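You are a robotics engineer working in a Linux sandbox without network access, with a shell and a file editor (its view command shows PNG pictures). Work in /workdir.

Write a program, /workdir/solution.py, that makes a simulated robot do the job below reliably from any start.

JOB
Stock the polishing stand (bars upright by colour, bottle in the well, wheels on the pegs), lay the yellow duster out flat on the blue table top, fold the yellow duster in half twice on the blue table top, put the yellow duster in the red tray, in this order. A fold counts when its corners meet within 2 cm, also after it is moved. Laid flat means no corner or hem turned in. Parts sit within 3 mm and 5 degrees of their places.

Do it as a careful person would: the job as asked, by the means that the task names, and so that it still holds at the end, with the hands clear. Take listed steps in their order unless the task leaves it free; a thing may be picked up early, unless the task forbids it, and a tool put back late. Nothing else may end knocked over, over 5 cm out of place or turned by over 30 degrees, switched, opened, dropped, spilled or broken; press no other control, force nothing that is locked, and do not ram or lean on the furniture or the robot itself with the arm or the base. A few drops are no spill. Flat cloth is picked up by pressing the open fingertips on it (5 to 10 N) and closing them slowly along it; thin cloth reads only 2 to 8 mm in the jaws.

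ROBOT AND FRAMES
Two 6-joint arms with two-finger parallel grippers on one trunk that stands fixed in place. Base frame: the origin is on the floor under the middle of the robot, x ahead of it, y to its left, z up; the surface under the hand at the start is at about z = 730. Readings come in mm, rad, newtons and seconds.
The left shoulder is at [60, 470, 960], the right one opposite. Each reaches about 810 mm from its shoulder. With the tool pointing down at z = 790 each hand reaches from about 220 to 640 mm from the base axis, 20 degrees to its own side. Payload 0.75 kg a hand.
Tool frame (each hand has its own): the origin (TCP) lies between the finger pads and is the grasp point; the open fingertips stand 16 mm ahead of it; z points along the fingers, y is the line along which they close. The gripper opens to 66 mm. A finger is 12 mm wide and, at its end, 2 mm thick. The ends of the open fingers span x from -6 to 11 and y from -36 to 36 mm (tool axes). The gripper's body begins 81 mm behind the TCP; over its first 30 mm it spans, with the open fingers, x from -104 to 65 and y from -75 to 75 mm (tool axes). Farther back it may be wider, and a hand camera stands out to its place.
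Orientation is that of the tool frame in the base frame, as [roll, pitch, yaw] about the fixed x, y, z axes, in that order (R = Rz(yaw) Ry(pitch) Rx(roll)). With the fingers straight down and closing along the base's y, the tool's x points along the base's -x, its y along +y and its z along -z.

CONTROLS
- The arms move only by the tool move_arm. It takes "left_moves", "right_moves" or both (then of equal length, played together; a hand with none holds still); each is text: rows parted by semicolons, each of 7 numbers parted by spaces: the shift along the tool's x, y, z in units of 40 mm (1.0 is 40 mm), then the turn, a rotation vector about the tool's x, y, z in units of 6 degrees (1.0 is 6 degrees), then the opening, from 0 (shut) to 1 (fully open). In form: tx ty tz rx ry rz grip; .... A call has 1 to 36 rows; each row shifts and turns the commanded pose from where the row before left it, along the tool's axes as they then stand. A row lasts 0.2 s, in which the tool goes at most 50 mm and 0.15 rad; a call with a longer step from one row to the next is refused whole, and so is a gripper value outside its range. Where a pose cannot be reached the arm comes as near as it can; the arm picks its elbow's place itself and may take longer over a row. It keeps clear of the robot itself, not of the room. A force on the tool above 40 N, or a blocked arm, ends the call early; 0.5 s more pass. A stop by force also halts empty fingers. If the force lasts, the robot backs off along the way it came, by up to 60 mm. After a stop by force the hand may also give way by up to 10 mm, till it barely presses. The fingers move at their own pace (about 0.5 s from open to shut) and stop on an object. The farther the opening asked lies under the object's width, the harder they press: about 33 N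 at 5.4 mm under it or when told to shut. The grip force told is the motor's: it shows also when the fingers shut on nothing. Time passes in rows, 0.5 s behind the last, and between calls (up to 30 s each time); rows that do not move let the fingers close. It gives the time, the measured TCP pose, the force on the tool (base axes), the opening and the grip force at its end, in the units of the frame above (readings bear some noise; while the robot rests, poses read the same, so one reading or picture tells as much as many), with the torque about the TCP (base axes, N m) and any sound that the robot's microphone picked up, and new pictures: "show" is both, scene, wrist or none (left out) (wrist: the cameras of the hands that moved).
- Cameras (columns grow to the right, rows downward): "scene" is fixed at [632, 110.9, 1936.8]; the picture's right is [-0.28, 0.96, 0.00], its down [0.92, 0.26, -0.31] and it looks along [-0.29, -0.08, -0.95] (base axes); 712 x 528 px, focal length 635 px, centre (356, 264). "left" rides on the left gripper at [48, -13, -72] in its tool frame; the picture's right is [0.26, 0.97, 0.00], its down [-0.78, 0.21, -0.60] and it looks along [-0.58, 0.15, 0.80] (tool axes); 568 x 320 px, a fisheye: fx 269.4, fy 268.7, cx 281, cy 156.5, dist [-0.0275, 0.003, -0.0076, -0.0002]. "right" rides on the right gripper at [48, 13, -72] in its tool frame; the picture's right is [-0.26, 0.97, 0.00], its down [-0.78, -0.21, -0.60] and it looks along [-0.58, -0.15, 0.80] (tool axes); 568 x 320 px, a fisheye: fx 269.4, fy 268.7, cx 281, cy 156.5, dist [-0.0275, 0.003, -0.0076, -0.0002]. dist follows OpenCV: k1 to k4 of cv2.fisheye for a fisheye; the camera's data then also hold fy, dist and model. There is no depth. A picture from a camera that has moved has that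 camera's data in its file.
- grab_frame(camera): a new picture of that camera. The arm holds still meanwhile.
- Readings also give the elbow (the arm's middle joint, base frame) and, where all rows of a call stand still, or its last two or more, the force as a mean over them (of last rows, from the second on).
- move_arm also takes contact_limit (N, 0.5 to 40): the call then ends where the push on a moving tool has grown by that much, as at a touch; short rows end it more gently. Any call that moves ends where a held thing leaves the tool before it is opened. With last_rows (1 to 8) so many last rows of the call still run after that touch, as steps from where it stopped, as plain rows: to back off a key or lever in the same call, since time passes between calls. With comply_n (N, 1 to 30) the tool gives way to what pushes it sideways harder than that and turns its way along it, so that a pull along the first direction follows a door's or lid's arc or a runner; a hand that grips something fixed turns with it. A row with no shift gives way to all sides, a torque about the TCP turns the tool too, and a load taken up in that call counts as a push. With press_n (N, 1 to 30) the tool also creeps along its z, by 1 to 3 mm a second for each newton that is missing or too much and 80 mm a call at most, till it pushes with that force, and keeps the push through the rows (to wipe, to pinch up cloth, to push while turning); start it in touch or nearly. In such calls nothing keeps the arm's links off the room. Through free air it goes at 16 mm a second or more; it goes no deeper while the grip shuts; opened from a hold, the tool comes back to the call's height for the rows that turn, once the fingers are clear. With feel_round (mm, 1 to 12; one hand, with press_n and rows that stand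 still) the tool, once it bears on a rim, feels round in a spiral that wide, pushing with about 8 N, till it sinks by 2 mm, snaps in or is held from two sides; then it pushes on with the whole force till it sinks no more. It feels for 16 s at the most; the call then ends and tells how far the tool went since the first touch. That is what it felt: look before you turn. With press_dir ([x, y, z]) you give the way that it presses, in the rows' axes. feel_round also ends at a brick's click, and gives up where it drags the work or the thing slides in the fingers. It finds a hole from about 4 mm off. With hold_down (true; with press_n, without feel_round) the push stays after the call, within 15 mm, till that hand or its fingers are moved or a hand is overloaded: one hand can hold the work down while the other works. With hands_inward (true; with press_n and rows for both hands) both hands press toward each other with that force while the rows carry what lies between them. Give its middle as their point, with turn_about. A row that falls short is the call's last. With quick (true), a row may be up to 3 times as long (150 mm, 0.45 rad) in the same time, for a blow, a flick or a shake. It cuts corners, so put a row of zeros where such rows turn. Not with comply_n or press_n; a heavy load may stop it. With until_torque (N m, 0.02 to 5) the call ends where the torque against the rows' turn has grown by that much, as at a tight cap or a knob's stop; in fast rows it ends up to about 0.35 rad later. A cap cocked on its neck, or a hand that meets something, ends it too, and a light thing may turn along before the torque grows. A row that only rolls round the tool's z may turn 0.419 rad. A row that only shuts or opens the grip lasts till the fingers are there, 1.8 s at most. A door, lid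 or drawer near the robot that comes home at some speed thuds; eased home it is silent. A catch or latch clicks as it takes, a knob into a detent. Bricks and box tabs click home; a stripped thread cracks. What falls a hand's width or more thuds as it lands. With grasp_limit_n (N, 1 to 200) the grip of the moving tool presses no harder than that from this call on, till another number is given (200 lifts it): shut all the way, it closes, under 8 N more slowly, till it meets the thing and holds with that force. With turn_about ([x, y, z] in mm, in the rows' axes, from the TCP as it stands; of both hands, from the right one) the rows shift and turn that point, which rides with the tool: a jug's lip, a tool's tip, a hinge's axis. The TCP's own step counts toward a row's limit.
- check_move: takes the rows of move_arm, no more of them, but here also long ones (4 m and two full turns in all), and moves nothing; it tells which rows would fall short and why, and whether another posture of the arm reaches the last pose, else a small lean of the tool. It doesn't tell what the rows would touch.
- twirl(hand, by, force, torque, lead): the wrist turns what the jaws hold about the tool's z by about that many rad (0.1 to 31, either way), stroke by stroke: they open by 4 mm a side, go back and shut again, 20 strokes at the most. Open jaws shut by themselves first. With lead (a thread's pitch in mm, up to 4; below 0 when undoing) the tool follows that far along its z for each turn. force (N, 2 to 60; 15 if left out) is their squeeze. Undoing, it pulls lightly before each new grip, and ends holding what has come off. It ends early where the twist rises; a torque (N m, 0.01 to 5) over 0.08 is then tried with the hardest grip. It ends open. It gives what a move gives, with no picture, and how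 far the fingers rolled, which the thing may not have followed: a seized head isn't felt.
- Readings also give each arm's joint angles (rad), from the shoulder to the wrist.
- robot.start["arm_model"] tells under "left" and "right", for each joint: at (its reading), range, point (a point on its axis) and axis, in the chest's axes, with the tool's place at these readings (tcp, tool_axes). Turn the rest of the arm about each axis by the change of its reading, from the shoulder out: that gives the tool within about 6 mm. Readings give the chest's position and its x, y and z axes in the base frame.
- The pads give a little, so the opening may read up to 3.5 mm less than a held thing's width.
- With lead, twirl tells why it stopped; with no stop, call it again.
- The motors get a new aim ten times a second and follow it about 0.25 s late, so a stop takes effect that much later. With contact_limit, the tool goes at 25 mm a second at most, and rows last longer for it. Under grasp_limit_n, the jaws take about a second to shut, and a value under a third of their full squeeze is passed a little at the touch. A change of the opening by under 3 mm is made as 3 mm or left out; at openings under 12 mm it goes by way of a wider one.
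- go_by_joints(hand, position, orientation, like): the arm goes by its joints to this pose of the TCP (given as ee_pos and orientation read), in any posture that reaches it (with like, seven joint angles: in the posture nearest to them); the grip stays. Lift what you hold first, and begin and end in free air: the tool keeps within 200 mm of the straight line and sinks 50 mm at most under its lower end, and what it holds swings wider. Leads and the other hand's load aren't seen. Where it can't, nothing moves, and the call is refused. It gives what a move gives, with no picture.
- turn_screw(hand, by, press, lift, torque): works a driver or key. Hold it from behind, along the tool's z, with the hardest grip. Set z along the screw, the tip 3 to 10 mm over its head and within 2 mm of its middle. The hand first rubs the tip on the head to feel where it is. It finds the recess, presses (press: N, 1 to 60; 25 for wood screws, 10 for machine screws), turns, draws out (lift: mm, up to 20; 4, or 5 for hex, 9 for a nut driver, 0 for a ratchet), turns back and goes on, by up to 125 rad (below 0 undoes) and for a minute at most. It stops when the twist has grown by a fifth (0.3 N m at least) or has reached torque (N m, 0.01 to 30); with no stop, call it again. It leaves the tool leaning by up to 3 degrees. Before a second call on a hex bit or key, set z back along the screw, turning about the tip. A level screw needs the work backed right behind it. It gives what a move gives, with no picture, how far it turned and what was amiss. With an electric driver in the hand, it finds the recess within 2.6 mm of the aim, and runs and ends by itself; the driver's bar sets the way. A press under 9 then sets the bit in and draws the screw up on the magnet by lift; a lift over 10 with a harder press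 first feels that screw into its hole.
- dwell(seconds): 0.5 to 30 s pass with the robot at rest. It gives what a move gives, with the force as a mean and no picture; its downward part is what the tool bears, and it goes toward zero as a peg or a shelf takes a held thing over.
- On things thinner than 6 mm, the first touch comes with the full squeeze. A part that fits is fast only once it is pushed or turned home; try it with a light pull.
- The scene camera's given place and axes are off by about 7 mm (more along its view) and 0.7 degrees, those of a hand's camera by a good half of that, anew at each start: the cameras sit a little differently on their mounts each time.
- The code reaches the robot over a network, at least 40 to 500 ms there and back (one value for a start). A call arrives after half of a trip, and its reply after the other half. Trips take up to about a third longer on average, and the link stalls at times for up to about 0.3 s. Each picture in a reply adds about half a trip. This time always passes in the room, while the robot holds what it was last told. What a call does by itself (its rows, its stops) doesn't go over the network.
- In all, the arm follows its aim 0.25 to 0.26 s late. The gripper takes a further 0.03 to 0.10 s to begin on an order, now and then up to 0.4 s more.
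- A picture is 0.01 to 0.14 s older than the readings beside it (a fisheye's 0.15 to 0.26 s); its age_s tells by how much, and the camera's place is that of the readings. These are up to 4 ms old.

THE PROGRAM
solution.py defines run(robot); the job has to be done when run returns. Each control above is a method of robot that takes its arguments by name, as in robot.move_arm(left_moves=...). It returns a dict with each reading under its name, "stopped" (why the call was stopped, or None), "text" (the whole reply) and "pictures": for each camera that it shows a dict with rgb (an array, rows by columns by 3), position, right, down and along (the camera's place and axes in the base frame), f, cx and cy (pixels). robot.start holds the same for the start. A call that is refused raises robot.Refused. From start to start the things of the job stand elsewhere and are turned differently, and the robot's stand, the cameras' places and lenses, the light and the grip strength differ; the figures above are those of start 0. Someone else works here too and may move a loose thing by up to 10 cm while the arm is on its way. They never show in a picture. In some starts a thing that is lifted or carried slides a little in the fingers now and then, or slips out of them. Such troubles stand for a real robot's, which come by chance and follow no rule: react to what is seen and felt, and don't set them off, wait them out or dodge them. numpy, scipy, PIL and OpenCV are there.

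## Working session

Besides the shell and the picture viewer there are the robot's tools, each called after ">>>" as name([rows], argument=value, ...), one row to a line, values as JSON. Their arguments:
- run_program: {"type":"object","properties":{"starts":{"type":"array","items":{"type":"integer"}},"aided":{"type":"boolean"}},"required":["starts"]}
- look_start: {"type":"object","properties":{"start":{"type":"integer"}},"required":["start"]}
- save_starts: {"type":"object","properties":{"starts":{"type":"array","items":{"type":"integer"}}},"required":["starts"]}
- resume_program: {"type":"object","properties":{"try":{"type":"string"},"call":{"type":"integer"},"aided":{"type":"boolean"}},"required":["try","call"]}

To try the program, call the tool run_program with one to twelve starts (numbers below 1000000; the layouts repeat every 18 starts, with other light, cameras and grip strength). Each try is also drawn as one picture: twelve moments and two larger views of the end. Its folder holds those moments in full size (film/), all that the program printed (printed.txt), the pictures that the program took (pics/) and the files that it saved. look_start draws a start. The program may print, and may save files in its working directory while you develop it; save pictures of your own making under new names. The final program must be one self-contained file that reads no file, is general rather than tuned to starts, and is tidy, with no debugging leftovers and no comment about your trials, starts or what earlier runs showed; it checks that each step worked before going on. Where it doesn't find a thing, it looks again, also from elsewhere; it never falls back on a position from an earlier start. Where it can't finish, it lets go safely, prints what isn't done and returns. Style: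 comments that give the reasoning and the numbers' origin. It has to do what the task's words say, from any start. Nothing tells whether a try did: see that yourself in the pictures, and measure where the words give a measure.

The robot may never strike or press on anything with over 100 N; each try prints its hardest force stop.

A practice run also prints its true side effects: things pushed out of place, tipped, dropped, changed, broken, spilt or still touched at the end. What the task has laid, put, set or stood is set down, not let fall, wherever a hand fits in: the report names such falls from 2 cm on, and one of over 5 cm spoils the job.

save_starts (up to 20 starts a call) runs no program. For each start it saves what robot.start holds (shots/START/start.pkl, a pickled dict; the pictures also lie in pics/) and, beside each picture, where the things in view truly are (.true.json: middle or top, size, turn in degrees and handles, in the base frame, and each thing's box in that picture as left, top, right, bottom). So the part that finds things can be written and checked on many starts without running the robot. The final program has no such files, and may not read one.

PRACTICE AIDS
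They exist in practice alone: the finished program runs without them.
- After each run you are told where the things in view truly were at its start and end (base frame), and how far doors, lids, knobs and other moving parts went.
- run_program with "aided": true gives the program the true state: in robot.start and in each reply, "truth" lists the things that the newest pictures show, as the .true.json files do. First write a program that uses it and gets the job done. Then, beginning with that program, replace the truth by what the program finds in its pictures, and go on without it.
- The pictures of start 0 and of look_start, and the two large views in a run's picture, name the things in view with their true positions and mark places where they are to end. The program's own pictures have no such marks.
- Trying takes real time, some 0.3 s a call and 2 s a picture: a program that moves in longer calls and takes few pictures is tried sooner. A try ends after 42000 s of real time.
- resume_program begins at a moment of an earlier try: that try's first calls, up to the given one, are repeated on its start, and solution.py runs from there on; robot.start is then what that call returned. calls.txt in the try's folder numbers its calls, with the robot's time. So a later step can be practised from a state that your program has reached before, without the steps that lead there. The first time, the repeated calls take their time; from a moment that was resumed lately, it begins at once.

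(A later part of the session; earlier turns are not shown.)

```bash
cd /workdir && cat dev/debug.py dev/exp.py dev/main_k5.py dev/main_g.py; cat dev/resume.txt; cat b.sh; ls dev | tr '\n' ' '
```

```text
import pickle, time, traceback
np.set_printoptions(suppress=True, precision=1, linewidth=220)
_OUT = open('out.txt', 'w')
_STATE = {'n': 0, 't': 0, 'log': [], 'w0': time.time()}
def note(*words):
    print('[%d %.0fs %.0fw]' % (_STATE['n'], _STATE['t'], time.time() - _STATE['w0']), *[('%.2f' % w if isinstance(w, float) else w) for w in words], file=_OUT, flush=True)
class Spy:
    def __init__(s, robot): s.r = robot; s.start = robot.start; s.Refused = robot.Refused; s.truth = robot.start.get('truth')
    def __getattr__(s, name):
        def call(**k):
            r = getattr(s.r, name)(**k); _STATE['n'] += 1; _STATE['t'] = r.get('time', _STATE['t'])
            if r.get('truth'): s.truth = r['truth']
            s.last = r
            if r.get('stopped'): note('STOP', r['stopped'][:70])
            ex = [l for l in r['text'].split('\n') if not l.startswith(('time', 'left_', 'right_', 'chest', 'left joints', 'right joints', 'taken', 'stopped', 'stops so far'))]
            if ex: note('TEXT', ' / '.join(ex)[:200])
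            return r
        return call
_look = World.look
def _spy_look(self, arm=None):
    v = _look(self, arm)
    d = dict(rgb=v.rgb.astype(np.uint8), lens=v.lens.__dict__, p=v.pose.p, R=v.pose.R, clear=np.packbits(v.clear), ref=v.reference, name=arm.name if arm else 'scene',
             truth=getattr(self.robot, 'truth', None), hands={a.name: (a.pose.p, a.pose.R, a.width) for a in self.arms}, given={k: self.given[k] + self.errors[k] for k in ('stand', 'table') if k in self.given})
    pickle.dump(d, open('v%03d.pkl' % _STATE['n'], 'wb'))
    v.number = _STATE['n']
    return v
World.look = _spy_look
def save_world(w, f='world.pkl'):
    pickle.dump(dict(errors=w.errors, given={k: (v.p, v.R) if isinstance(v, Pose) else v for k, v in w.given.items()}, refs=w.references), open(f, 'wb'))
class _P(pickle.Pickler):
    def persistent_id(s, o):
        if isinstance(o, Pose): return ('Pose', o.p, o.R)
        if isinstance(o, Part): return ('Part', o.colour, o.pose.p, o.pose.R)
        if isinstance(o, Arm): return ('Arm', o.name)
        if isinstance(o, (View, Matches, Spy)): return ('none',)
        return None
def checkpoint(w, tag=''):
    note('CHECKPOINT', tag)
    d = {k: v for k, v in w.__dict__.items() if k not in ('robot', 'sightings', 'left', 'right', 'arms')}
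    _P(open('ck%03d.pkl' % _STATE['n'], 'wb')).dump(dict(w=d, arms={a.name: a.__dict__ for a in w.arms}, n=_STATE['n'], truth=w.robot.truth))
def restore(cls, robot, path):
    w = cls.__new__(cls); w.robot = Spy(robot); w.left = Arm.__new__(Arm); w.right = Arm.__new__(Arm); w.arms = (w.left, w.right); w.sightings = []
    class U(pickle.Unpickler):
        def persistent_load(s, i): return Pose(i[1], i[2]) if i[0] == 'Pose' else getattr(w, i[1]) if i[0] == 'Arm' else Part(i[1], Pose(i[2], i[3])) if i[0] == 'Part' else None
    d = U(open(path, 'rb')).load(); w.__dict__.update(d['w'])
    for k, v in d['arms'].items(): getattr(w, k).__dict__.update(v)
    _STATE['n'] = d['n']
    if not w.robot.truth: w.robot.truth = d['truth']
    return w
def resumed(robot):
    """The checkpoint, of those named in dev/resume.txt, that fits the state in which this run begins."""
    if robot.start['time'] < 0.5: return None
    class U(pickle.Unpickler):
        def persistent_load(s, i): return i
    def miss(path):
        d = U(open(path, 'rb')).load()
        return sum(norm(d['arms'][n]['read_pose'][1] - robot.start[n + '_ee_pos']) for n in ('left', 'right'))
    paths = ['/workdir/runs/' + l.strip() for l in open('/workdir/dev/resume.txt') if l.strip()]
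    best = min(paths, key=miss); note('resumed', best, miss(best))
    return best
def true(w, name): return [t for t in (w.robot.truth or []) if t['name'] == name]
def cloth_truth(w, tag=''):
    if tag in ('tent', 'sheet', 'laid') or tag.endswith('!'): w.look()
    t = true(w, 'yellow duster')
    if not t: note(tag, 'no cloth truth'); return None
    c = np.array(t[0]['own_corners']); c[:, 2] -= 730
    note(tag, 'CLOTH', c.astype(int).tolist(), 'top', t[0]['top_z'] - 730, 'open', t[0].get('lies_open'))
    return c
def report(w, tag, cloth, ok=None):
    t = true(w, 'yellow duster'); m, ahead, size = cloth.frame()
    words = [np.round(size), 'short %d' % cloth.shortfalls().max(), 'fill %.3f' % (cloth.area / size.prod()), round(angle_of(ahead) / DEG), ok]
    if t:
        t = t[0]; c = np.array(t['own_corners']) - (0, 0, 730)
        local = np.c_[(c[:, :2] - m) @ np.array([ahead, left_of(ahead)]).T, c[:, 2]]
        gaps = [(round(norm(c[i] - c[j])), round(norm((c[i] - c[j])[:2]))) for i in range(4) for j in range(i) if norm(c[i] - c[j]) < 120]
        words = [np.round(local).astype(int).tolist(), 'top', round(t['top_z'] - 730), 'GAP', gaps if len(gaps) < 3 else np.max(gaps, 0)] + words
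    note('=', tag, *words); checkpoint(w)
    if ok is not None and PEEK:
        for side in (1, -1) if size.max() > 200 else (-1,):
            spy_corner(w, m - (size[0] / 2 - 15) * ahead + side * (size[1] / 2 - 15) * left_of(ahead))
        w.park()
PEEK = False
def lay(w, arms, y, apart, x0, x1, L, headings=None, speed=18, z1=8):
    """hands hang at x0, sweep, end at x1"""
    d = np.sign(x1 - x0); run = abs(x1 - x0); sweep = run - L + 25
    st = [(8, L + 12), (sweep, L - 35), (sweep + 0.62 * (run - sweep), 0.5 * L), (run - 18, 25), (run, z1)]
    w.carry({arm: [at((x0 + d * s, y + side * apart / 2), h) for s, h in st] for arm, side in arms}, speed=speed, headings=headings)
def iron(w, outs, span=36):
    for arm, out in outs.items():
        w.press(arm, 3, tips(arm)[2] - TABLE_Z - 3)
        here = arm.pose; widths = np.array([13., 20, 27, 34, 40])
        w.play({arm: [here.moved(np.r_[out * k / 2, 0]) for k in widths]}, {arm: widths}, pressing=True, press_n=3, press_dir=list(arm.aim_R.T @ -UP))
        w.go(arm, hovering(arm.pose, FLIGHT), speed=15)
def near_pair(c):
    k = min(range(4), key=lambda k: c[k, 0] + c[k - 1, 0]); a, b = c[k, :2], c[k - 1, :2]
    a, b = (a, b) if a[1] > b[1] else (b, a); u = unit(a - b); n = np.array([u[1], -u[0]])
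    return (a, unit(n - u)), (b, unit(n + u))
def gaps(c):
    return {(i, j): round(norm((c[i] - c[j])[:2])) for i in range(4) for j in range(i) if norm(c[i] - c[j]) < 90}
def quad(cloth):
    """near-right, near-left, far-left, far-right"""
    r = cloth.rectangle(); pts = [k.point for k in cloth.corners()]
    out = []
    for p in r:
        q = min(pts, key=lambda q: norm(q - p)) if pts else p
        out.append(q if norm(q - p) < 15 else p)
    m = r.mean(0)
    return np.array(sorted(out, key=lambda p: np.arctan2(*(p - m)[::-1]) % (2 * np.pi)))[[2, 1, 0, 3]]
def peek(w, arm, spot, yaw, lean=0., lowest=90):
    pose = w.viewpoint(arm, at(spot, 0), yaw * DEG, lean * DEG, lowest)
    if pose: w.fly(arm, pose, opening=66); return w.look(arm)
def scan(w, arm, a, b, count, yaw=0., lean=-20., height=150.):
    views = []
    for k, p in enumerate(np.linspace(a, b, count)):
        pose = Pose(at(p, height), hand_turn(yaw * DEG, lean * DEG))
        if arm.room(pose) < 0.02: note('no room', p); continue
        w.fly(arm, pose, opening=66) if not views else w.go(arm, pose)
        views.append(w.look(arm))
    w.park(arm); return views
def queued():
    lines = open('/workdir/dev/queue.txt').read().strip().split('\n')
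    open('/workdir/dev/queue.txt', 'w').write('\n'.join(lines[1:]) + '\n'); note('JOB', lines[0]); return lines[0]
def run(robot):
    w = restore(Folder, robot, resumed(robot))
    try:
        job = queued(); cloth = rel(w, 'start')
        exec(job, globals(), dict(w=w, c=cloth))
    except Exception:
        note(traceback.format_exc())
import resource
PEEK = True
def run(robot):
    path = resumed(robot)
    w = restore(Folder, robot, path) if path else Folder(Spy(robot))
    try:
        if not path:
            w.calibrate(); w.find_tray(w.look()); note('STOCKED', see_to_stand(w)); checkpoint(w)
        note('bed', w.bed, 'RSS', resource.getrusage(0).ru_maxrss // 1024)
        w.moves_left = 22
        note('DUSTER', see_to_duster(w))
        note('STAND', see_to_stand(w), 'RSS', resource.getrusage(0).ru_maxrss // 1024)
    except Exception:
        note(traceback.format_exc())
079_start0/ck300.pkl
079_start0/ck280.pkl
093_start0/ck300.pkl
101_start36/ck252.pkl
101_start36/ck236.pkl
101_start41/ck239.pkl
101_start41/ck223.pkl
101_start43/ck401.pkl
101_start47/ck262.pkl
101_start47/ck246.pkl
101_start37/ck255.pkl
101_start37/ck271.pkl
101_start40/ck220.pkl
101_start36/ck278.pkl
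#!/bin/sh
cat dev/exp.py dev/folds.py dev/$1.py > /tmp/main.py && python3 build.py /tmp/main.py
__pycache__ ba0.py cam0.py chain.py debug.py dry.py emod.py exp.py fing.py fk.sh fl.sh folds.py folds_old.py kin0.py lg.py lib.py loss.py main_c1.py main_c2.py main_cal.py main_d1.py main_d2.py main_d3.py main_d4.py main_e1.py main_e2.py main_e3.py main_e4.py main_f1.py main_fr.py main_g.py main_g1.py main_g2.py main_g3.py main_g4.py main_h.py main_h1.py main_h2.py main_h3.py main_k1.py main_k2.py main_k3.py main_k4.py main_k5.py main_p1.py main_p2.py main_p3.py main_s1.py main_w1.py o1.txt o2.txt off.py pin.py queue.txt raw.py rect.py rect2.py replay.py resume.txt see.sh seq.py sfit.pkl sfit.py sv.py t1.py t10.py t11.py t12.py t13.py t14.py t15.py t16.py t17.py t18.py t19.py t2.py t20.py t21.py t22.py t23.py t24.py t25.py t26.py t27.py t28.py t29.py t3.py t30.py t31.py t32.py t33.py t34.py t35.py t36.py t4.py t40.py t41.py t42.py t43.py t44.py t45.py t46.py t47.py t48.py t5.py t6.py t7.py t8.py t9.py traymove.py tri.py tstat.py tv.py 
```

```bash
cd /workdir && grep -h '\] = ' runs/101_start{36,41,43,47}/out.txt | cut -c1-260; cat dev/dry.py | head -60
```

```text
[252 534s 819w] = fold_across [[-66, 150, 1], [-67, -142, 1], [-69, -146, 3], [-69, 140, 2]] top 14 GAP [(5, 4), (10, 10)] [148. 294.] short 5 fill 0.995 3 True
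[265 562s 872w] = curled CLOTH [[350, 7, 8], [335, -71, 1], [332, -75, 4], [340, -5, 16]] top 30.00 open 0.25
[278 604s 933w] = fold_along [[-64, -69, 16], [-69, -65, 1], [-71, -68, 2], [-68, -73, 16]] top 21 GAP [17  8] [147. 147.] short 6 fill 1.000 0 True
[291 637s 1023w] = into_tray [[-71, -55, 19], [-69, -71, 5], [-71, -73, 8], [-67, -65, 24]] top 24 GAP [21 18] [147. 151.] short 6 fill 0.996 2 True
[239 479s 698w] = fold_across [[-66, 149, 1], [-70, -146, 1], [-74, -151, 1], [-72, 146, 5]] top 14 GAP [(6, 6), (8, 7)] [146. 296.] short 6 fill 0.996 1 True
[252 507s 761w] = curled CLOTH [[332, -32, 20], [325, -110, 1], [321, -114, 1], [335, -115, 21]] top 39.00 open 0.24
[264 539s 825w] = fold_along [[-68, -75, 16], [-74, -66, 1], [-79, -70, 2], [-69, -72, 4]] top 26 GAP [18 12] [148. 142.] short 14 fill 1.002 0 True
[277 571s 902w] = into_tray [[-69, -71, 21], [-71, -67, 5], [-76, -69, 6], [-68, -70, 9]] top 29 GAP [17  8] [148. 143.] short 10 fill 1.003 2 True
[401 972s 1613w] = fold_across [[-62, 142, 1], [-71, 144, 4], [-72, -140, 2], [-63, -140, 1]] top 16 GAP [(10, 9), (9, 9)] [149. 293.] short 6 fill 0.993 0 True
[414 1000s 1700w] = curled CLOTH [[337, -20, 20], [326, -58, 32], [316, -67, 2], [323, -68, 1]] top 32.00 open 0.26
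[426 1032s 1793w] = fold_along [[-57, -71, 16], [-69, -75, 13], [-79, -62, 2], [-72, -62, 1]] top 24 GAP [28 24] [154. 150.] short 14 fill 0.988 0 True
[439 1064s 1908w] = into_tray [[-60, -62, 18], [-63, -74, 21], [-74, -66, 9], [-66, -72, 5]] top 32 GAP [18 14] [150. 147.] short 12 fill 0.990 -6 True
[262 546s 720w] = fold_across [[-57, -144, 1], [-63, 149, 1], [-70, 150, 6], [-66, -139, 4]] top 17 GAP [(9, 7), (12, 11)] [147. 292.] short 10 fill 0.994 5 True
[275 574s 781w] = curled CLOTH [[351, -41, 1], [350, 0, 37], [339, -38, 6], [340, -37, 3]] top 55.00 open 0.26
[287 606s 838w] = fold_along [[-57, -73, 1], [-63, -53, 13], [-69, -70, 3], [-71, -67, 2]] top 40 GAP [24 21] [146. 153.] short 11 fill 0.988 3 True
[300 637s 927w] = into_tray [[-58, -75, 5], [-71, -29, 16], [-75, -60, 6], [-72, -69, 7]] top 41 GAP [49 48] [146. 165.] short 15 fill 0.978 -5 False
"""dry run helpers: restore a checkpoint with a fake robot that follows paths exactly"""
from off import *
import types
def restore(path):
    w=Folder.__new__(Folder); w.left=Arm.__new__(Arm); w.right=Arm.__new__(Arm); w.arms=(w.left,w.right); w.sightings=[]
    class U(pickle.Unpickler):
        def persistent_load(s,i): return Pose(i[1],i[2]) if i[0]=='Pose' else getattr(w,i[1]) if i[0]=='Arm' else Part(i[1],Pose(i[2],i[3])) if i[0]=='Part' else None
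    d=U(open(path,'rb')).load(); w.__dict__.update(d['w'])
    for k,v in d['arms'].items(): getattr(w,k).__dict__.update(v)
    w.truth=d['truth']; w.log=[]
    def play(paths,openings=None,pressing=False,**o):
        for arm,path in paths.items():
            qs=np.array([arm.q]+[arm.solve(p) for p in path]); jump=np.abs(np.diff(qs,axis=0)).max()
            if jump>0.5: print('   JUMP',arm.name,jump.round(2))
            arm.read_q=arm.solve(path[-1])-arm.offset
            if openings and arm in openings: arm.width=arm.opening=max(2.5,np.atleast_1d(openings[arm])[-1])
        w.log.append(paths)
    def still(openings,rows=1,**o):
        for arm,v in openings.items(): arm.width=arm.opening=max(2.5,np.atleast_1d(v)[-1])
    w.play=play; w.hold_still=still; w.press=lambda arm,f,way: play({arm:[arm.pose.raised(-9)]})
    return w
def note(*a):
    if a[0] not in ('pressed','pinched') or (a[0]=='pressed' and VERB): print('  ',*[('%.2f'%x if isinstance(x,float) else x) for x in a])
VERB=False
lib.note=note
import traceback; lib.traceback=traceback
```

```bash
cd /workdir && ls runs | tail -8; for r in runs/103* runs/104*; do echo $r; grep -h -E '\] (= |JOB|held|hang|down|pinched|LOST|STOP)' $r/out.txt | cut -c1-240; done; cat dev/off.py | head -40; cat dev/tv.py
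```

```text
101_start43
101_start44
101_start45
101_start46
101_start47
102_start36
103_start36
104_start36
runs/103_start36
[278 0s 142w] JOB side_look(w, c); t3(w, c)
[279 0s 143w] = start [[-64, -69, 16], [-69, -65, 1], [-71, -68, 2], [-68, -73, 16]] top 21 GAP [17  8] [148. 147.] short 7 fill 0.999 0 None
[288 628s 176w] pinched left [404.1 -15.8   6.9] [  2.3 -22.1  -2.2] 26.60
runs/104_start36
[278 0s 0w] JOB c = t4(w, c, carry=False); t4(w, c)
[279 0s 1w] = start [[-64, -69, 16], [-69, -65, 1], [-71, -68, 2], [-68, -73, 16]] top 21 GAP [17  8] [148. 147.] short 6 fill 0.999 0 None
[284 618s 25w] pinched right [403.2 -15.5   6.1] [ 9.2  0.6 -1.8] 8.10
[285 618s 27w] held! CLOTH [[350, -30, 48], [361, -48, 6], [353, -48, 22], [352, -40, 41]] top 48.00 open 0.22
[289 628s 43w] = t4 [[-64, -72, 18], [-64, -65, 1], [-67, -69, 2], [-67, -72, 17]] top 20 GAP [18  8] [148. 146.] short 6 fill 0.996 2 None
[300 655s 84w] pinched right [409.7   3.    6.2] [ 9.1  0.1 -1.7] 6.70
[301 655s 85w] held! CLOTH [[355, -2, 50], [369, -30, 7], [360, -28, 24], [362, -10, 43]] top 50.00 open 0.22
[303 660s 113w] hang! CLOTH [[340, 110, 171], [363, 108, 138], [351, 104, 147], [343, 106, 164]] top 182.00 open 0.12
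[306 666s 147w] down! CLOTH [[355, 5, 50], [363, -20, 1], [358, -22, 17], [356, -10, 39]] top 50.00 open 0.23
[310 677s 165w] = t4 [[-66, -76, 11], [-64, -62, 1], [-67, -66, 1], [-65, -76, 10]] top 21 GAP [17 14] [148. 146.] short 6 fill 0.997 0 None
from lib import *
import lib,pickle,glob,sys
sys.path.insert(0,'/workdir')
from mont import mont
np.set_printoptions(suppress=True,precision=1,linewidth=220)
def load(f):
    d=pickle.load(open(f,'rb'));L=d['lens']
    pic=dict(rgb=d['rgb'],f=L['focal'][0],fy=L['focal'][1],cx=L['centre'][0],cy=L['centre'][1],dist=L['dist'])
    v=View(pic,Pose(d['p'],d['R']));v.clear=np.unpackbits(d['clear'])[:v.clear.size].reshape(v.clear.shape)>0;v.reference=d['ref'];v.d=d;v.name=d['name'];v.truth=d['truth']
    v.hands={k:Pose(p,R) for k,(p,R,w) in d['hands'].items()}
    return v
def img(v,s=1): return cv2.resize(v.rgb.astype(np.uint8),None,fx=s,fy=s,interpolation=cv2.INTER_CUBIC)
def dots(im,px,s=1,c=(255,0,255),r=1):
    for u in np.atleast_2d(px):
        if abs(u).max()<5000: cv2.circle(im,tuple(((u+.5)*s-.5).round().astype(int).tolist()),r,c,-1)
    return im
def show(ims,cols=2,s=1,labels=None,out='/workdir/v/a.png'): mont(ims,cols,s,out,labels)
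"""python3 dev/tv.py cols res x0,x1 half_y run:nums ... : top views centred on the cloth, true corners marked"""
import sys,re,os; sys.path.insert(0,'/workdir/dev')
from off import *
def topview(v,res,hx,hy,h=2,centre=None):
    t=[t for t in v.truth or [] if t['name']=='yellow duster']
    c=np.array(t[0]['own_corners']) if t else None
    m=cloth_in(v).frame()[0] if centre is None else centre
    xs=np.arange(-hx,hx,res)+m[0]; ys=np.arange(-hy,hy,res)+m[1]
    P=np.stack([*np.meshgrid(xs,ys,indexing='ij'),np.full((len(xs),len(ys)),730.+h)],-1)
    px=v.project(P).astype(np.float32)
    im=cv2.remap(v.rgb.astype(np.uint8),px[...,0],px[...,1],cv2.INTER_CUBIC)
    if t and not os.environ.get('NOMARK'):
        for k,p in enumerate(c):
            q=v.lift(v.project(np.array(p)),h); u=(int((q[1]-ys[0])/res),int((q[0]-xs[0])/res))
            cv2.circle(im,u,2,(255,0,255),-1); cv2.putText(im,'%d:%d'%(k,p[2]-730),(u[0]+4,u[1]-3),0,.35,(255,0,255),1)
    return im
if __name__=='__main__':
    ims=[];labels=[]; res=float(sys.argv[2]); hx,hy=map(float,sys.argv[3].split(','))
    for a in sys.argv[4:]:
        run,nums=a.split(':')
        for d in sorted(glob.glob('/workdir/runs/%s'%run) or glob.glob('/workdir/runs/%s*'%run)):
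            have=[int(f.split('/v')[-1][:-4]) for f in glob.glob(d+'/v*.pkl')]
            if nums.startswith('tag='):
                ns=[int(l[1:].split()[0]) for l in open(d+'/out.txt') if re.search(r'\] (= )?(%s)\b'%nums[4:].replace(',','|'),l)]
                ns=sorted(set(max(h for h in have if h<=n) for n in ns))
            else: ns=sorted(have) if nums=='all' else [int(n) for n in nums.split(',')]
            for n in ns:
                v=load(d+'/v%03d.pkl'%n)
                if v.name!='scene': continue
                labels.append(d.split('start')[-1]+' %d'%n); ims.append(topview(v,res,hx,hy))
    show(ims,int(sys.argv[1]),1,labels)
```

```bash
cd /workdir && for s in 36 37 40 41 43 46 47 44; do echo $s; grep -h -E '\] (tab|end |pinched left \[|= fold_along|= curled|= fold_across)' runs/101_start$s/out.txt | grep -A12 fold_across | grep -v -E 'pinched left \[ *-?[0-9]\.[0-9] ' | cut -c1-200; done
```

```text
36
[252 534s 819w] = fold_across [[-66, 150, 1], [-67, -142, 1], [-69, -146, 3], [-69, 140, 2]] top 14 GAP [(5, 4), (10, 10)] [148. 294.] short 5 fill 0.995 3 True
[257 546s 837w] pinched left [388.5 166.8   3.7] [-0.1  4.5  1.3] 5.90
[258 546s 839w] tab 50.50
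[260 550s 850w] end [402.2 -70.8] 1.10 [  3.4 -74.4]
[265 562s 872w] = curled CLOTH [[350, 7, 8], [335, -71, 1], [332, -75, 4], [340, -5, 16]] top 30.00 open 0.25
[278 604s 933w] = fold_along [[-64, -69, 16], [-69, -65, 1], [-71, -68, 2], [-68, -73, 16]] top 21 GAP [17  8] [147. 147.] short 6 fill 1.000 0 True
[283 618s 956w] pinched left [402.3  33.9   5.3] [ 8.2 -0.  -2.6] 11.50
37
[271 578s 863w] = fold_across [[-75, -144, 15], [-74, 141, 6], [-70, 147, 2], [-71, -147, 9]] top 16 GAP [(8, 7), (8, 5)] [147. 295.] short 6 fill 1.000 2 True
[276 590s 887w] pinched left [389.9 123.4   2.6] [ 4.7  2.1 -0.8] 3.00
[277 590s 888w] tab 54.96
[279 594s 904w] end [465.1 -32.5] 82.66 [ 12.2 -45.2]
[284 608s 932w] = curled CLOTH [[326, -110, 15], [397, -108, 19], [377, -94, 13], [330, -113, 9]] top 37.00 open 0.26
[296 640s 996w] = fold_along [[-76, -73, 14], [8, -75, 12], [20, -55, 9], [-72, -76, 8]] top 39 GAP [98 98] [147. 148.] short 15 fill 0.991 -3 True
[301 653s 1024w] pinched left [405.    0.5   4.1] [ 9.  -1.9 -1.9] 11.10
--
[497 1260s 2436w] = fold_across [[-62, -152, 5], [-57, -137, 3], [-69, 149, 1], [-48, 124, 1]] top 18 GAP [(16, 16), (32, 32)] [146. 294.] short 14 fill 0.990 2 True
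[502 1273s 2463w] pinched left [393.6 122.9   2.7] [ 4.8  3.7 -0.8] 4.30
[503 1273s 2465w] tab 52.81
[511 1300s 2547w] = fold_along [[-69, -141, 4], [-55, -128, 3], [-54, 152, 1], [-9, 126, 1]] top 35 GAP [(19, 19), (51, 51)] [145. 278.] short 13 fill 0.988 -35 False
40
[236 490s 674w] = fold_across [[-74, -141, 6], [-44, -133, 12], [-70, 144, 1], [-73, 147, 1]] top 18 GAP [(32, 31), (4, 4)] [145. 294.] short 10 fill 0.995 6 True
[241 501s 694w] pinched left [387.4 217.8   1.5] [ 0.7  3.9 -1. ] 3.80
[242 501s 695w] tab 51.33
[244 505s 713w] end [474.7  75.7] 88.27 [ 19.9 -40.4]
[249 518s 740w] = curled CLOTH [[336, -20, 7], [365, -10, 10], [375, 49, 20], [409, -2, 27]] top 47.00 open 0.28
[261 549s 794w] = fold_along [[-88, -74, 9], [-58, -67, 10], [-38, -4, 20], [-8, -71, 15]] top 48 GAP [87 86] [173. 158.] short 59 fill 0.919 5 False
[349 809s 1317w] pinched left [ 6.  -5.3  2.6] [-3.3  1.9  8.6] 6.10
41
[239 479s 698w] = fold_across [[-66, 149, 1], [-70, -146, 1], [-74, -151, 1], [-72, 146, 5]] top 14 GAP [(6, 6), (8, 7)] [146. 296.] short 6 fill 0.996 1 True
[244 491s 720w] pinched left [395.1 123.9   0.9] [ 2.3  3.4 -0.5] 4.50
[245 491s 722w] tab 55.21
[247 495s 738w] end [ 396.8 -109.7] 1.08 [ -0.8 -70.6]
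[252 507s 761w] = curled CLOTH [[332, -32, 20], [325, -110, 1], [321, -114, 1], [335, -115, 21]] top 39.00 open 0.24
[264 539s 825w] = fold_along [[-68, -75, 16], [-74, -66, 1], [-79, -70, 2], [-69, -72, 4]] top 26 GAP [18 12] [148. 142.] short 14 fill 1.002 0 True
[269 551s 845w] pinched left [396.5  -9.9   3.1] [ 6.9 -0.3 -1.9] 10.80
43
[401 972s 1613w] = fold_across [[-62, 142, 1], [-71, 144, 4], [-72, -140, 2], [-63, -140, 1]] top 16 GAP [(10, 9), (9, 9)] [149. 293.] short 6 fill 0.993 0 True
[406 984s 1641w] pinched left [391.6 167.2   1.7] [ 2.4  3.2 -0.3] 7.20
[407 984s 1642w] tab 48.94
[409 988s 1665w] end [389.2 -72.5] -4.04 [ -0.4 -75.9]
[414 1000s 1700w] = curled CLOTH [[337, -20, 20], [326, -58, 32], [316, -67, 2], [323, -68, 1]] top 32.00 open 0.26
[426 1032s 1793w] = fold_along [[-57, -71, 16], [-69, -75, 13], [-79, -62, 2], [-72, -62, 1]] top 24 GAP [28 24] [154. 150.] short 14 fill 0.988 0 True
[431 1045s 1820w] pinched left [399.8  32.5   3.9] [ 8.6 -1.1 -1.9] 10.50
46
[430 1085s 2060w] = fold_across [[-69, 135, 18], [-67, -134, 14], [-64, -142, 5], [-58, 148, 1]] top 19 GAP [(13, 9), (24, 17)] [146. 291.] short 10 fill 0.988 3 True
[435 1096s 2114w] pinched left [389.4 168.1   4.9] [ 4.   3.7 -1. ] 9.30
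[436 1096s 2114w] tab 55.17
[444 1118s 2174w] = fold_along [[167, 67, 9], [-98, 9, 1], [-177, 40, 3], [-19, 9, 1]] top 28 GAP [(85, 85), (79, 79)] [331. 125.] short 78 fill 0.796 44 False
47
[262 546s 720w] = fold_across [[-57, -144, 1], [-63, 149, 1], [-70, 150, 6], [-66, -139, 4]] top 17 GAP [(9, 7), (12, 11)] [147. 292.] short 10 fill 0.994 5 True
[267 558s 742w] pinched left [388.1 211.5   4. ] [ 1.4  3.6 -0.8] 3.50
[268 558s 743w] tab 42.89
[270 562s 758w] end [409.6 -37.8] 1.35 [  7.  -85.2]
[275 574s 781w] = curled CLOTH [[351, -41, 1], [350, 0, 37], [339, -38, 6], [340, -37, 3]] top 55.00 open 0.26
[287 606s 838w] = fold_along [[-57, -73, 1], [-63, -53, 13], [-69, -70, 3], [-71, -67, 2]] top 40 GAP [24 21] [146. 153.] short 11 fill 0.988 3 True
[292 618s 858w] pinched left [408.7  71.8   5.5] [ 8.2 -0.2 -1.9] 4.10
[347 771s 1243w] pinched left [ 5.  -2.7  4.9] [-1.4  1.   8.6] 3.80
44
[295 762s 1448w] = fold_across [[146, 140, 6], [144, -136, 1], [-133, -142, 1], [-140, 145, 2]] top 22 GAP [] [285. 289.] short 5 fill 0.983 2 False
[301 781s 1479w] pinched left [ 4.  -2.8  1. ] [-3.3  1.3 12.2] 5.10
[367 975s 2027w] = fold_across [[-133, 145, 1], [129, 131, 1], [147, -148, 7], [-136, -142, 1]] top 16 GAP [] [291. 290.] short 11 fill 0.986 0 False
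[383 1027s 2216w] = fold_across [[-66, 144, 10], [-51, 132, 13], [-53, -152, 5], [-63, -144, 1]] top 24 GAP [(19, 19), (13, 13)] [146. 291.] short 10 fill 0.984 0 True
[388 1038s 2241w] pinched left [398.9 268.5   1.7] [ 3.3  6.6 -1.2] 8.80
[389 1038s 2242w] tab 56.08
[391 1042s 2257w] end [405.5  38.8] 1.34 [  5.1 -72.1]
[396 1053s 2282w] = curled CLOTH [[348, 30, 18], [371, 60, 7], [346, 34, 1], [336, 41, 1]] top 34.00 open 0.26
[408 1084s 2362w] = fold_along [[-65, -74, 15], [-41, -50, 7], [-65, -70, 1], [-75, -62, 1]] top 23 GAP [37 36] [149. 148.] short 10 fill 0.995 1 True
[413 1096s 2386w] pinched left [415.1 138.6   3.3] [ 7.1  1.3 -2. ] 8.20
```

```bash
cd /workdir && cat > dev/t50.py <<'E'
from dry import *
w=restore('/workdir/runs/101_start41/ck223.pkl')
print(w.lane,w.bed,w.tray.p,w.stand.p,w.table.p)
a=w.left
print('low',a.low,'high',a.high,'hand',a.hand)
for x in (330,345,360):
  for y in (-95,-84,-70,-40):
    out=[]
    for h in (0,np.pi):
      for lean in (0,6,12,18,24,30):
        p=tips_at(at((x,y),0),h,lean*DEG*(1 if h==0 else -1)); r=min(a.room(p),a.room(hovering(p,75)))
        out.append('%5.2f'%r)
      out.append('|')
    print(x,y,*out)
print('release')
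for y in (130,230,330):
  for h in (0,np.pi):
    out=[]
    for pitch in (20,35,45,60,75):
      p=tips_at(at((345,y),16),h,0,-pitch*DEG*(1 if h==0 else -1)); out.append('%5.2f'%a.room(p))
    print(y,h,*out, p.R[:,2].round(2))
E
cd dev && python3 t50.py; sed -n 1,400p ../src/30_world.py | grep -n -A22 'def park\|def viewpoint\|def hovering'; grep -n -A6 'def hovering' ../src/*.py
```

```text
(np.float64(-146.03301576832317), np.float64(223.2199188609756)) [412.  34.] [399.1 329.1 730. ] [ 480.9 -276.6  730. ] [442.9  32.9 730. ]
low [-3.  -1.7  0.5 -2.   0.2 -3. ] high [3.  1.2 2.8 2.  2.1 3. ] hand 199.82902692051525
330 -95 -0.27 -0.27 -0.27 -0.14 -0.08 -0.06 | -0.27 -0.27 -0.27 -0.12 -0.07 -0.05 |
330 -84 -0.27 -0.27 -0.10 -0.04 -0.01  0.01 | -0.27 -0.21 -0.08 -0.03  0.00  0.01 |
330 -70 -0.27 -0.05  0.01  0.04  0.07  0.07 | -0.18 -0.03  0.02  0.05  0.07  0.07 |
330 -40  0.06  0.11  0.15  0.17  0.18  0.18 |  0.08  0.12  0.15  0.17  0.18  0.18 |
345 -95 -0.27 -0.27 -0.27 -0.27 -0.13 -0.09 | -0.27 -0.27 -0.27 -0.20 -0.11 -0.08 |
345 -84 -0.27 -0.27 -0.20 -0.08 -0.04 -0.02 | -0.27 -0.27 -0.14 -0.07 -0.03 -0.01 |
345 -70 -0.27 -0.13 -0.04  0.01  0.04  0.05 | -0.27 -0.09 -0.02  0.02  0.05  0.06 |
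345 -40  0.02  0.08  0.12  0.15  0.16  0.17 |  0.04  0.09  0.13  0.15  0.17  0.17 |
360 -95 -0.27 -0.27 -0.27 -0.27 -0.23 -0.13 | -0.27 -0.27 -0.27 -0.27 -0.18 -0.12 |
360 -84 -0.27 -0.27 -0.27 -0.15 -0.08 -0.05 | -0.27 -0.27 -0.27 -0.12 -0.07 -0.04 |
360 -70 -0.27 -0.27 -0.09 -0.03  0.01  0.03 | -0.27 -0.23 -0.07 -0.01  0.02  0.03 |
360 -40 -0.04  0.04  0.09  0.12  0.14  0.15 | -0.01  0.06  0.10  0.13  0.14  0.15 |
release
130 0  0.29  0.29  0.33  0.11  0.04 [ 0.  -1.  -0.3]
130 3.141592653589793  0.12  0.28  0.30  0.09  0.03 [-0.  -1.  -0.3]
230 0  0.26  0.38  0.47  0.35  0.27 [ 0.  -1.  -0.3]
230 3.141592653589793 -0.03  0.37  0.44  0.34  0.27 [-0.  -1.  -0.3]
330 0  0.30  0.42  0.43  0.46  0.27 [ 0.  -1.  -0.3]
330 3.141592653589793  0.29  0.39  0.40  0.46  0.27 [-0.  -1.  -0.3]
210:    def park(self, *arms):
211-        """Beside the shoulders the hands hide nothing of the table from above."""
212-        paths = {}
213-        for arm in arms or self.arms:
214-            outward = np.sign(arm.shoulder[1])
215-            goal = Pose(arm.shoulder + (215, outward * 170, 10), hand_turn(outward * 20 * DEG))
216-            if norm(arm.pose.p - goal.p) > 40:
217-                paths[arm] = arm.swing(goal)
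218-        if paths:
219-            self.play(paths)
220-
221-    def find_table_and_stand(self, view):
222-        """First places of both in the scene camera's picture. True if they are found."""
223-        def best_of(edges, trials, blur):
224-            return max(trials, key=lambda t: edge_score(view, on_table(*t).inv() * view.pose, edges, blur))
225-
226-        blue = blobs((norm(view.chroma - view.reference) < 0.09) & view.clear, 5000)
227-        if not blue:
228-            return False
229-        spots = view.lift(mask_pixels(grown(blue[0], -2)), 0)[:, :2]
230-        middle = np.percentile(spots, (1, 99), axis=0).mean(0)
231-        trials = itertools.product(middle[0] + np.arange(-60, 61, 10), middle[1] + np.arange(-100, 101, 10),
232-                                   np.arange(-8, 9, 2) * DEG)
--
250:    def viewpoint(self, arm, target, yaw, lean, lowest=150.0):
251-        """The nearest pose in reach whose camera has `target` in the free part of its picture."""
252-        R = hand_turn(yaw, lean)
253-        sight = R @ unit(np.array([-0.4, -0.08 * np.sign(self.given[arm.name].p[1]), 0.92]))
254-        for distance in range(150, 560, 20):
255-            pose = Pose(target - distance * sight - R @ self.given[arm.name].p, R)
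256-            if (pose.p[2] > TABLE_Z + lowest and arm.room(pose) > 0.03 and pose.p[0] > PLATFORM_X + 60
257-                    and pose.p[0] < self.table.p[0] + TABLE_HALF[0] - 150):
258-                return pose
259-        return None
260-
261-    def calibrate(self):
262-        self.park()
263-        if not any(self.find_table_and_stand(self.look()) for _ in range(3)):
264-            raise Failed("the stand and the table were not found")
265-        # Views of the stand that differ in heading and lean separate the joints' errors;
266-        # views along the table's edges carry the fit into the rest of the left arm's work space.
267-        plans = {self.right: [(0, 0), (50, 10), (-45, 0), (80, 25), (10, -20), (25, 30)],
268-                 self.left: [(-55, 20), (-85, 30), (-30, 35), (-110, 20), (-65, 40)]}
269-        for arm, turns in plans.items():
270-            views, seen = [], 0
271-            for yaw, lean in turns:
272-                pose = self.viewpoint(arm, self.stand.p, yaw * DEG, lean * DEG)
../src/50_stock.py:34:def hovering(tool, height):
../src/50_stock.py-35-    """The tool drawn back along the fingers till their tips are so high over the table."""
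../src/50_stock.py-36-    tips = tool((TIP_X, 0, TIP))[2] - TABLE_Z
../src/50_stock.py-37-    return tool.backed(max(0.0, height - tips) / -tool.R[2, 2])
../src/50_stock.py-38-
../src/50_stock.py-39-
../src/50_stock.py-40-class Seat:
```

```bash
cd /workdir
cat > dev/folds.py <<'E'
def rel(w, tag):
    w.release(); cloth = w.duster(); report(w, tag, cloth); return cloth
def G(**k): globals().update(k)
def side_look(w, cloth, arm=None, sx=1, sy=1):
    """low views of the corner stack"""
    arm = arm or w.left
    m, ahead, size = cloth.frame(); corner = m + sx * size[0] / 2 * ahead + sy * size[1] / 2 * left_of(ahead)
    for yaw, lean, back, h in ((-135, -10, -10, 50),):
        way = rot_z(yaw * DEG)[:2, 0]
        pose = tips_at(at(corner - back * way, h), angle_of(way), lean * DEG)
        gap = w.obstacles().clearance(pose(hand_points(66)))
        note('side', yaw, lean, arm.room(pose), gap)
        if arm.room(pose) > 0.02 and gap > 5:
            w.fly(arm, pose, opening=66); w.look(arm)
    w.go(arm, hovering(arm.pose, FLIGHT)); w.park()
def f1b(w, cloth, gap=30., sweep=60.):
    middle, ahead, _ = cloth.frame()
    corners = cloth.quad()
    right, left = (corners[np.argsort(side * corners @ left_of(ahead))[:2]].mean(0) for side in (1, -1))
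    across = unit(left - right)
    centre, width = cloth.chord((left + right) / 2, across, 24)
    pair = w.best_pair(*(w.pinch_options(arm, centre + side * (width / 2 - 8) * across, across, (0,), SPINE_SPAN)
                            for arm, side in zip(w.arms, (1, -1))))
    apart = w.pinch_both(*pair[1:], SPINE_SPAN, together=True) + 4 + np.clip(0.7 * (SIDE - width), 0, 6)
    hang, end = HALF - SPINE_SPAN / 2 + 3, np.array([PLATFORM_X + 106, np.clip(90, w.lane[0] + HALF + 30, w.lane[1] - HALF - gap)])
    start = end + (hang + sweep) * X
    lay = [(hang + sweep - 12, hang + 2), (hang, 0.86 * hang), (0.72 * hang, 0.72 * hang), (0.45 * hang, 0.56 * hang),
           (0.2 * hang, 0.32 * hang), (3, 22), (0, 9)]
    w.carry_both([at(middle, 0.6 * hang), at(middle, hang + 25), at(start, hang + 25)], apart, 15)
    w.carry_both([at(end + step * X, height) for step, height in lay], apart, 14)
    w.let_go(*w.arms)
    return rel(w, 'f1b')
def pitched(w, arm, stations, heading, lean, way, speed=13, opening=None):
    """stations: x, y, height, pitch (deg, hand leading along way)"""
    sign = -np.sign(cross(rot_z(heading)[:2, 0], way))
    rows = paced([(*tips(arm), 1.5 * w.pitch), *((x, y, TABLE_Z + h, 1.5 * p) for x, y, h, p in stations)], speed)[1:]
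    path = [tips_at(r[:3], heading, lean, sign * r[3] / 1.5 * DEG) for r in rows]
    columns, body = w.obstacles(), hand_points(opening or 8)
    note('path room', min(arm.room(p) for p in path), 'gap', min(columns.clearance(p(body)) for p in path), 'low', min(p(HAND_BODY)[:, 2].min() for p in path) - TABLE_Z)
    w.pitch = stations[-1][3]
    return w.play({arm: path}, None if opening is None else {arm: opening})
def f2p(w, cloth, span=60., aside=10., tab=50., top=60., land=35., low=18., spy=True, rel_mode='comb', tag='f2p'):
    arm, (middle, ahead, size) = w.left, cloth.frame()
    end, out = cloth.end(-left_of(ahead), size[0], middle, 90)
    far, way = cloth.end(left_of(ahead), size[0], middle, 90)
    edge = cloth.nearest(end - aside * ahead)
    w.straddle(arm, edge, -out, span, 2.4)
    heading = heading_of(arm.pose); lean = np.arcsin(arm.pose.R[:2, 2] @ rot_z(heading)[:2, 0]); w.pitch = 0.
    start = tips(arm)[:2]; goal = far - aside * ahead - tab * way; run = goal - start
    note('tab', SIDE - (far - start) @ way, 'run', run, 'heading', heading / DEG, 'lean', lean / DEG)
    if spy: w.look(arm); cloth_truth(w, 'held!')
    S = lambda *rows: [(*(start + part * run), h, p) for part, h, p in rows]
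    pitched(w, arm, S((0.06, 29, 0.15 * top), (0.25, 78, 0.6 * top), (0.45, 95, top)), heading, lean, way)
    if spy: w.look(arm); cloth_truth(w, 'apex!')
    pitched(w, arm, S((0.6, 90, top), (0.78, 67, top), (0.95, 38, (top + land) / 2), (1, low, land)), heading, lean, way)
    if spy: w.look(arm); cloth_truth(w, 'down!')
    # the lower (front) finger stays
    here = arm.pose; up = here.R[:, 1] * np.sign(here.R[2, 1])
    w.play({arm: [here.moved(up * k / 2) for k in (13, 22)]}, {arm: [13, 22]})
    if spy: w.look(arm); cloth_truth(w, 'open!')
    here = arm.pose
    if rel_mode == 'comb':
        w.go(arm, here.moved(np.r_[30 * way, 6]), here.moved(np.r_[50 * way, 25]), speed=10)
    w.go(arm, hovering(arm.pose, FLIGHT), speed=15)
    return rel(w, tag)
E
echo "c = f1b(w, c); c = f2p(w, c); side_look(w, c)" > dev/queue.txt; ./b.sh main_k5; cat > dev/t50.py <<'E'
from dry import *
import dry
exec(open('/workdir/dev/folds.py').read())
w=restore('/workdir/runs/101_start41/ck223.pkl')
c=cloth_in(load('/workdir/runs/101_start41/v223.pkl'))
def rel(w,t): pass
def cloth_truth(*a): pass
w.look=lambda *a: None
f1b(w,c); print([tips(a) for a in w.arms]); w.park()
c=cloth_in(load('/workdir/runs/101_start41/v239.pkl')); m=c.frame()[0]; c.outline+=(339,47)-m
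f2p(w,c)
E
cd dev; python3 t50.py
```

```text
   pinched both 2.50 2.50
[array([288. , 187.4, 835. ]), array([288. , -92.9, 835. ])]Traceback (most recent call last):
  File "/workdir/dev/t50.py", line 11, in <module>
    f2p(w,c)
    ~~~^^^^^
  File "<string>", line 47, in f2p
  File "/workdir/dev/lib.py", line 2352, in straddle
    raise Lost
lib.Lost
```

```bash
cd /workdir/dev && cat >> t50.py <<'E'
E
sed -i 's/^f2p(w,c)/m,ahead,size=c.frame(); end,out=c.end(-left_of(ahead),size[0],m,90); e=c.nearest(end-10*ahead); print(m,ahead,size,end,out,e)\nfor lean in (12,18,24,30,36):\n    p=tips_at(at(e-23*out,0),angle_of(left_of(out)),lean*DEG); print(lean,w.left.room(p),w.left.room(hovering(p,75)),w.obstacles().clearance(p(hand_points(60))),w.obstacles().clearance(hovering(p,75)(hand_points(60))))\nf2p(w,c)/' t50.py; python3 t50.py 2>&1 | head -12
```

```text
   pinched both 2.50 2.50
[array([288. , 187.4, 835. ]), array([288. , -92.9, 835. ])]
[339.  47.] [1. 0.] [146.5 296.8] [ 343.1 -101.3] [ 0. -1.] [ 333.7 -101.9]
12 -0.07786871963101505 0.07450176623574101 56.084380986751285 58.55734656265934
18 -0.028573960267446408 0.13573878591312583 45.13412914824221 41.62089204427155
24 -0.002438259798423381 0.17097523136307125 33.939835597433785 24.756222856186042
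30 0.007946195067414452 0.1886515605492738 23.726332231584706 8.253031905578498
36 0.005505162152003695 0.19193952439845452 14.868477360456382 -5.889039961880599
Traceback (most recent call last):
  File "/workdir/dev/t50.py", line 14, in <module>
    f2p(w,c)
    ~~~^^^^^
```

```bash
cd /workdir/dev && cat > t51.py <<'E'
from dry import *
w=restore('/workdir/runs/101_start41/ck223.pkl'); a=w.left
for yaw in (0,-6,-12,-18):
  for aside in (0,10):
    ah=rot_z(yaw*DEG)[:2,0]; lf=left_of(ah)
    end=np.array([272+138*np.sin(-yaw*DEG)+0,0]); end[0]=max(end[0],286); c=end+51*ah; c[1]=min(223-30-143,223-20-(73*ah[1]*-1+146*lf[1]))
    g=c-aside*ah-125*lf; out=[]
    for lean in (6,12,18,24):
        p=tips_at(at(g,0),yaw*DEG,lean*DEG); out.append('%5.2f/%2d'%(a.room(p),min(w.obstacles().clearance(q(hand_points(60))) for q in (p,hovering(p,75)))))
    print(yaw,aside,c,g,*out)
p=tips_at(at((333,-78),0),0,24*DEG); print(a.solve(p).round(3).tolist(),a.low.tolist(),a.high.tolist())
E
python3 t51.py; cd ..; grep -h -B3 -A3 STOP runs/103*/out.txt | cut -c1-200; tail -5 runs/103*/out.txt | cut -c1-200
```

```text
0 0 [337.  50.] [337. -75.] -0.14/74 -0.05/61  0.00/46  0.03/29
0 10 [337.  50.] [327. -75.] -0.09/64 -0.02/51  0.02/37  0.05/21
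-6 0 [337.1  50. ] [324.1 -74.3] -0.05/58  0.02/45  0.07/33  0.09/16
-6 10 [337.1  50. ] [314.1 -73.3] -0.01/48  0.05/35  0.09/24  0.11/11
-12 0 [350.6  45. ] [324.6 -77.3] -0.06/55  0.03/42  0.08/28  0.12/15
-12 10 [350.6  45. ] [314.8 -75.2] -0.02/45  0.06/32  0.11/19  0.14/ 6
-18 0 [363.1  41.6] [324.5 -77.3] -0.05/49  0.05/37  0.11/23  0.15/11
-18 10 [363.1  41.6] [315.  -74.2]  0.00/40  0.08/28  0.13/15  0.17/ 1
[-1.24, 1.14, 0.78, 0.442, 1.119, -1.414] [-2.97433, -1.73514, 0.465963092123225, -2.0, 0.2, -2.97433] [2.99433, 1.16173, 2.75, 2.0, 2.13911, 2.99433]
    ~~~~~~~~~~~~~~~^^^^^
  File "solution.py", line 1898, in check_hold
    raise Lost
<run_path>.Lost
```

```bash
cd /workdir && python3 - <<'E'
s=open('dev/folds.py').read()
s=s.replace("def f1b(w, cloth, gap=30., sweep=60.):","def f1b(w, cloth, gap=30., sweep=60., yaw=-8*DEG):")
s=s.replace("np.array([PLATFORM_X + 106, np.clip(90, w.lane[0] + HALF + 30, w.lane[1] - HALF - gap)])","np.array([PLATFORM_X + 110, 7 + np.clip(90, w.lane[0] + HALF + 30, w.lane[1] - HALF - gap)]); X = rot_z(yaw)[:2, 0]")
s=s.replace("at(start, hang + 25)], apart, 15)","at(start, hang + 25)], apart, 15, yaw=yaw)").replace("in lay], apart, 14)","in lay], apart, 14, yaw=yaw)")
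s=s.replace("aside=10., tab=50.","aside=5., tab=50.")
open('dev/folds.py','w').write(s)
E
cat > dev/t50.py <<'E'
from dry import *
import dry
exec(open('/workdir/dev/folds.py').read())
w=restore('/workdir/runs/101_start41/ck223.pkl')
c=cloth_in(load('/workdir/runs/101_start41/v223.pkl'))
def rel(w,t): pass
def cloth_truth(*a): pass
w.look=lambda *a: None
f1b(w,c); print([tips(a) for a in w.arms]); w.park()
c=cloth_in(load('/workdir/runs/101_start41/v239.pkl')); m=c.frame()[0]; c.outline=(c.outline-m)@rot_z(-8*DEG)[:2,:2].T+(342,47)
dry.VERB=True
f2p(w,c)
E
cd dev; python3 t50.py; cd ..; ./b.sh main_k5; cat dev/queue.txt
```

```text
   pinched both 2.50 2.50
[array([311.5, 193. , 835. ]), array([277.4, -75.8, 835. ])]
   pressed left [322.2 -77.  731.2] [ 0. -0. -0.] [-2.9 -2.3 -1.8] heading -5.91 lean 18.14
   tab 45.07 run [ 24.7 195.3] heading -6.41 lean 17.91
   path room -0.38 gap 36.07 low 57.11
   JUMP left 0.87
   path room -0.38 gap 12.74 low 32.35
c = f1b(w, c); c = f2p(w, c); side_look(w, c)
```

```bash
cd /workdir/dev && cat > t51.py <<'E'
from dry import *
w=restore('/workdir/runs/101_start41/ck223.pkl'); a=w.left
for dy,lean in ((0,18),(50,6),(100,0),(190,0)):
  print('dy',dy,'lean',lean)
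  for part,h in ((0.06,29),(0.25,78),(0.45,95),(0.6,90),(0.78,67),(0.95,38),(1,18)):
    pt=at(np.array([322,-77+dy])+part*np.array([25,195]),h)
    print(part,h,*['%5.2f'%a.room(tips_at(pt,-7*DEG,lean*DEG,-p*DEG)) for p in range(0,81,10)],'  q5',*['%4.2f'%a.solve(tips_at(pt,-7*DEG,lean*DEG,-p*DEG))[4] for p in (40,60,80)])
E
python3 t51.py
```

```text
dy 0 lean 18
0.06 29  0.17  0.28  0.31  0.05 -0.09 -0.47 -0.60 -0.65 -0.68   q5 0.11 0.58 1.06
0.25 78  0.37  0.47  0.32  0.08 -0.06 -0.29 -0.49 -0.56 -0.60   q5 0.14 0.58 1.07
0.45 95  0.51  0.53  0.29  0.06 -0.02 -0.21 -0.40 -0.48 -0.52   q5 0.18 0.63 1.12
0.6 90  0.58  0.46  0.22  0.02  0.02 -0.22 -0.37 -0.43 -0.47   q5 0.22 0.69 1.19
0.78 67  0.56  0.33  0.11 -0.04 -0.02 -0.27 -0.35 -0.38 -0.39   q5 0.30 0.79 1.28
0.95 38  0.43  0.20 -0.02 -0.03 -0.20 -0.30 -0.32 -0.32 -0.31   q5 0.40 0.90 1.36
1 18  0.36  0.13 -0.09 -0.05 -0.28 -0.32 -0.32 -0.31 -0.28   q5 0.45 0.94 1.39
dy 50 lean 6
0.06 29  0.27  0.37  0.39  0.22  0.19  0.17 -0.08 -0.20 -0.27   q5 0.39 0.73 1.16
0.25 78  0.46  0.55  0.44  0.28  0.25  0.32  0.05 -0.10 -0.18   q5 0.45 0.74 1.18
0.45 95  0.58  0.62  0.43  0.31  0.29  0.38  0.13 -0.01 -0.09   q5 0.49 0.79 1.22
0.6 90  0.64  0.56  0.40  0.30  0.32  0.37  0.16  0.04 -0.02   q5 0.52 0.84 1.26
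0.78 67  0.64  0.46  0.32  0.27  0.34  0.33  0.18  0.10  0.06   q5 0.54 0.90 1.32
0.95 38  0.51  0.34  0.23  0.24  0.37  0.30  0.20  0.16  0.14   q5 0.57 0.96 1.36
1 18  0.45  0.28  0.19  0.23  0.38  0.26  0.20  0.17  0.17   q5 0.58 0.98 1.37
dy 100 lean 0
0.06 29  0.38  0.45  0.43  0.33  0.34  0.35  0.14  0.03 -0.04   q5 0.54 0.85 1.25
0.25 78  0.55  0.62  0.50  0.41  0.41  0.50  0.28  0.14  0.06   q5 0.61 0.87 1.27
0.45 95  0.66  0.66  0.52  0.45  0.46  0.57  0.37  0.24  0.17   q5 0.66 0.92 1.30
0.6 90  0.71  0.62  0.50  0.45  0.49  0.59  0.41  0.31  0.24   q5 0.69 0.96 1.33
0.78 67  0.67  0.53  0.44  0.43  0.50  0.58  0.45  0.37  0.33   q5 0.70 1.01 1.37
0.95 38  0.55  0.43  0.37  0.40  0.51  0.56  0.49  0.39  0.27   q5 0.71 1.04 1.39
1 18  0.49  0.37  0.33  0.38  0.51  0.54  0.44  0.32  0.20   q5 0.71 1.04 1.40
dy 190 lean 0
0.06 29  0.58  0.46  0.34  0.32  0.41  0.37  0.24  0.18  0.15   q5 0.61 0.96 1.35
0.25 78  0.70  0.55  0.45  0.42  0.48  0.55  0.41  0.32  0.28   q5 0.68 0.99 1.36
0.45 95  0.71  0.58  0.50  0.49  0.54  0.51  0.49  0.45  0.40   q5 0.76 1.04 1.38
0.6 90  0.66  0.55  0.49  0.51  0.51  0.49  0.49  0.50  0.46   q5 0.79 1.07 1.41
0.78 67  0.56  0.47  0.45  0.50  0.48  0.48  0.50  0.50  0.37   q5 0.80 1.10 1.43
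0.95 38  0.45  0.38  0.39  0.48  0.48  0.50  0.52  0.40  0.27   q5 0.81 1.12 1.44
1 18  0.38  0.32  0.35  0.45  0.49  0.52  0.45  0.33  0.20   q5 0.79 1.11 1.43
```

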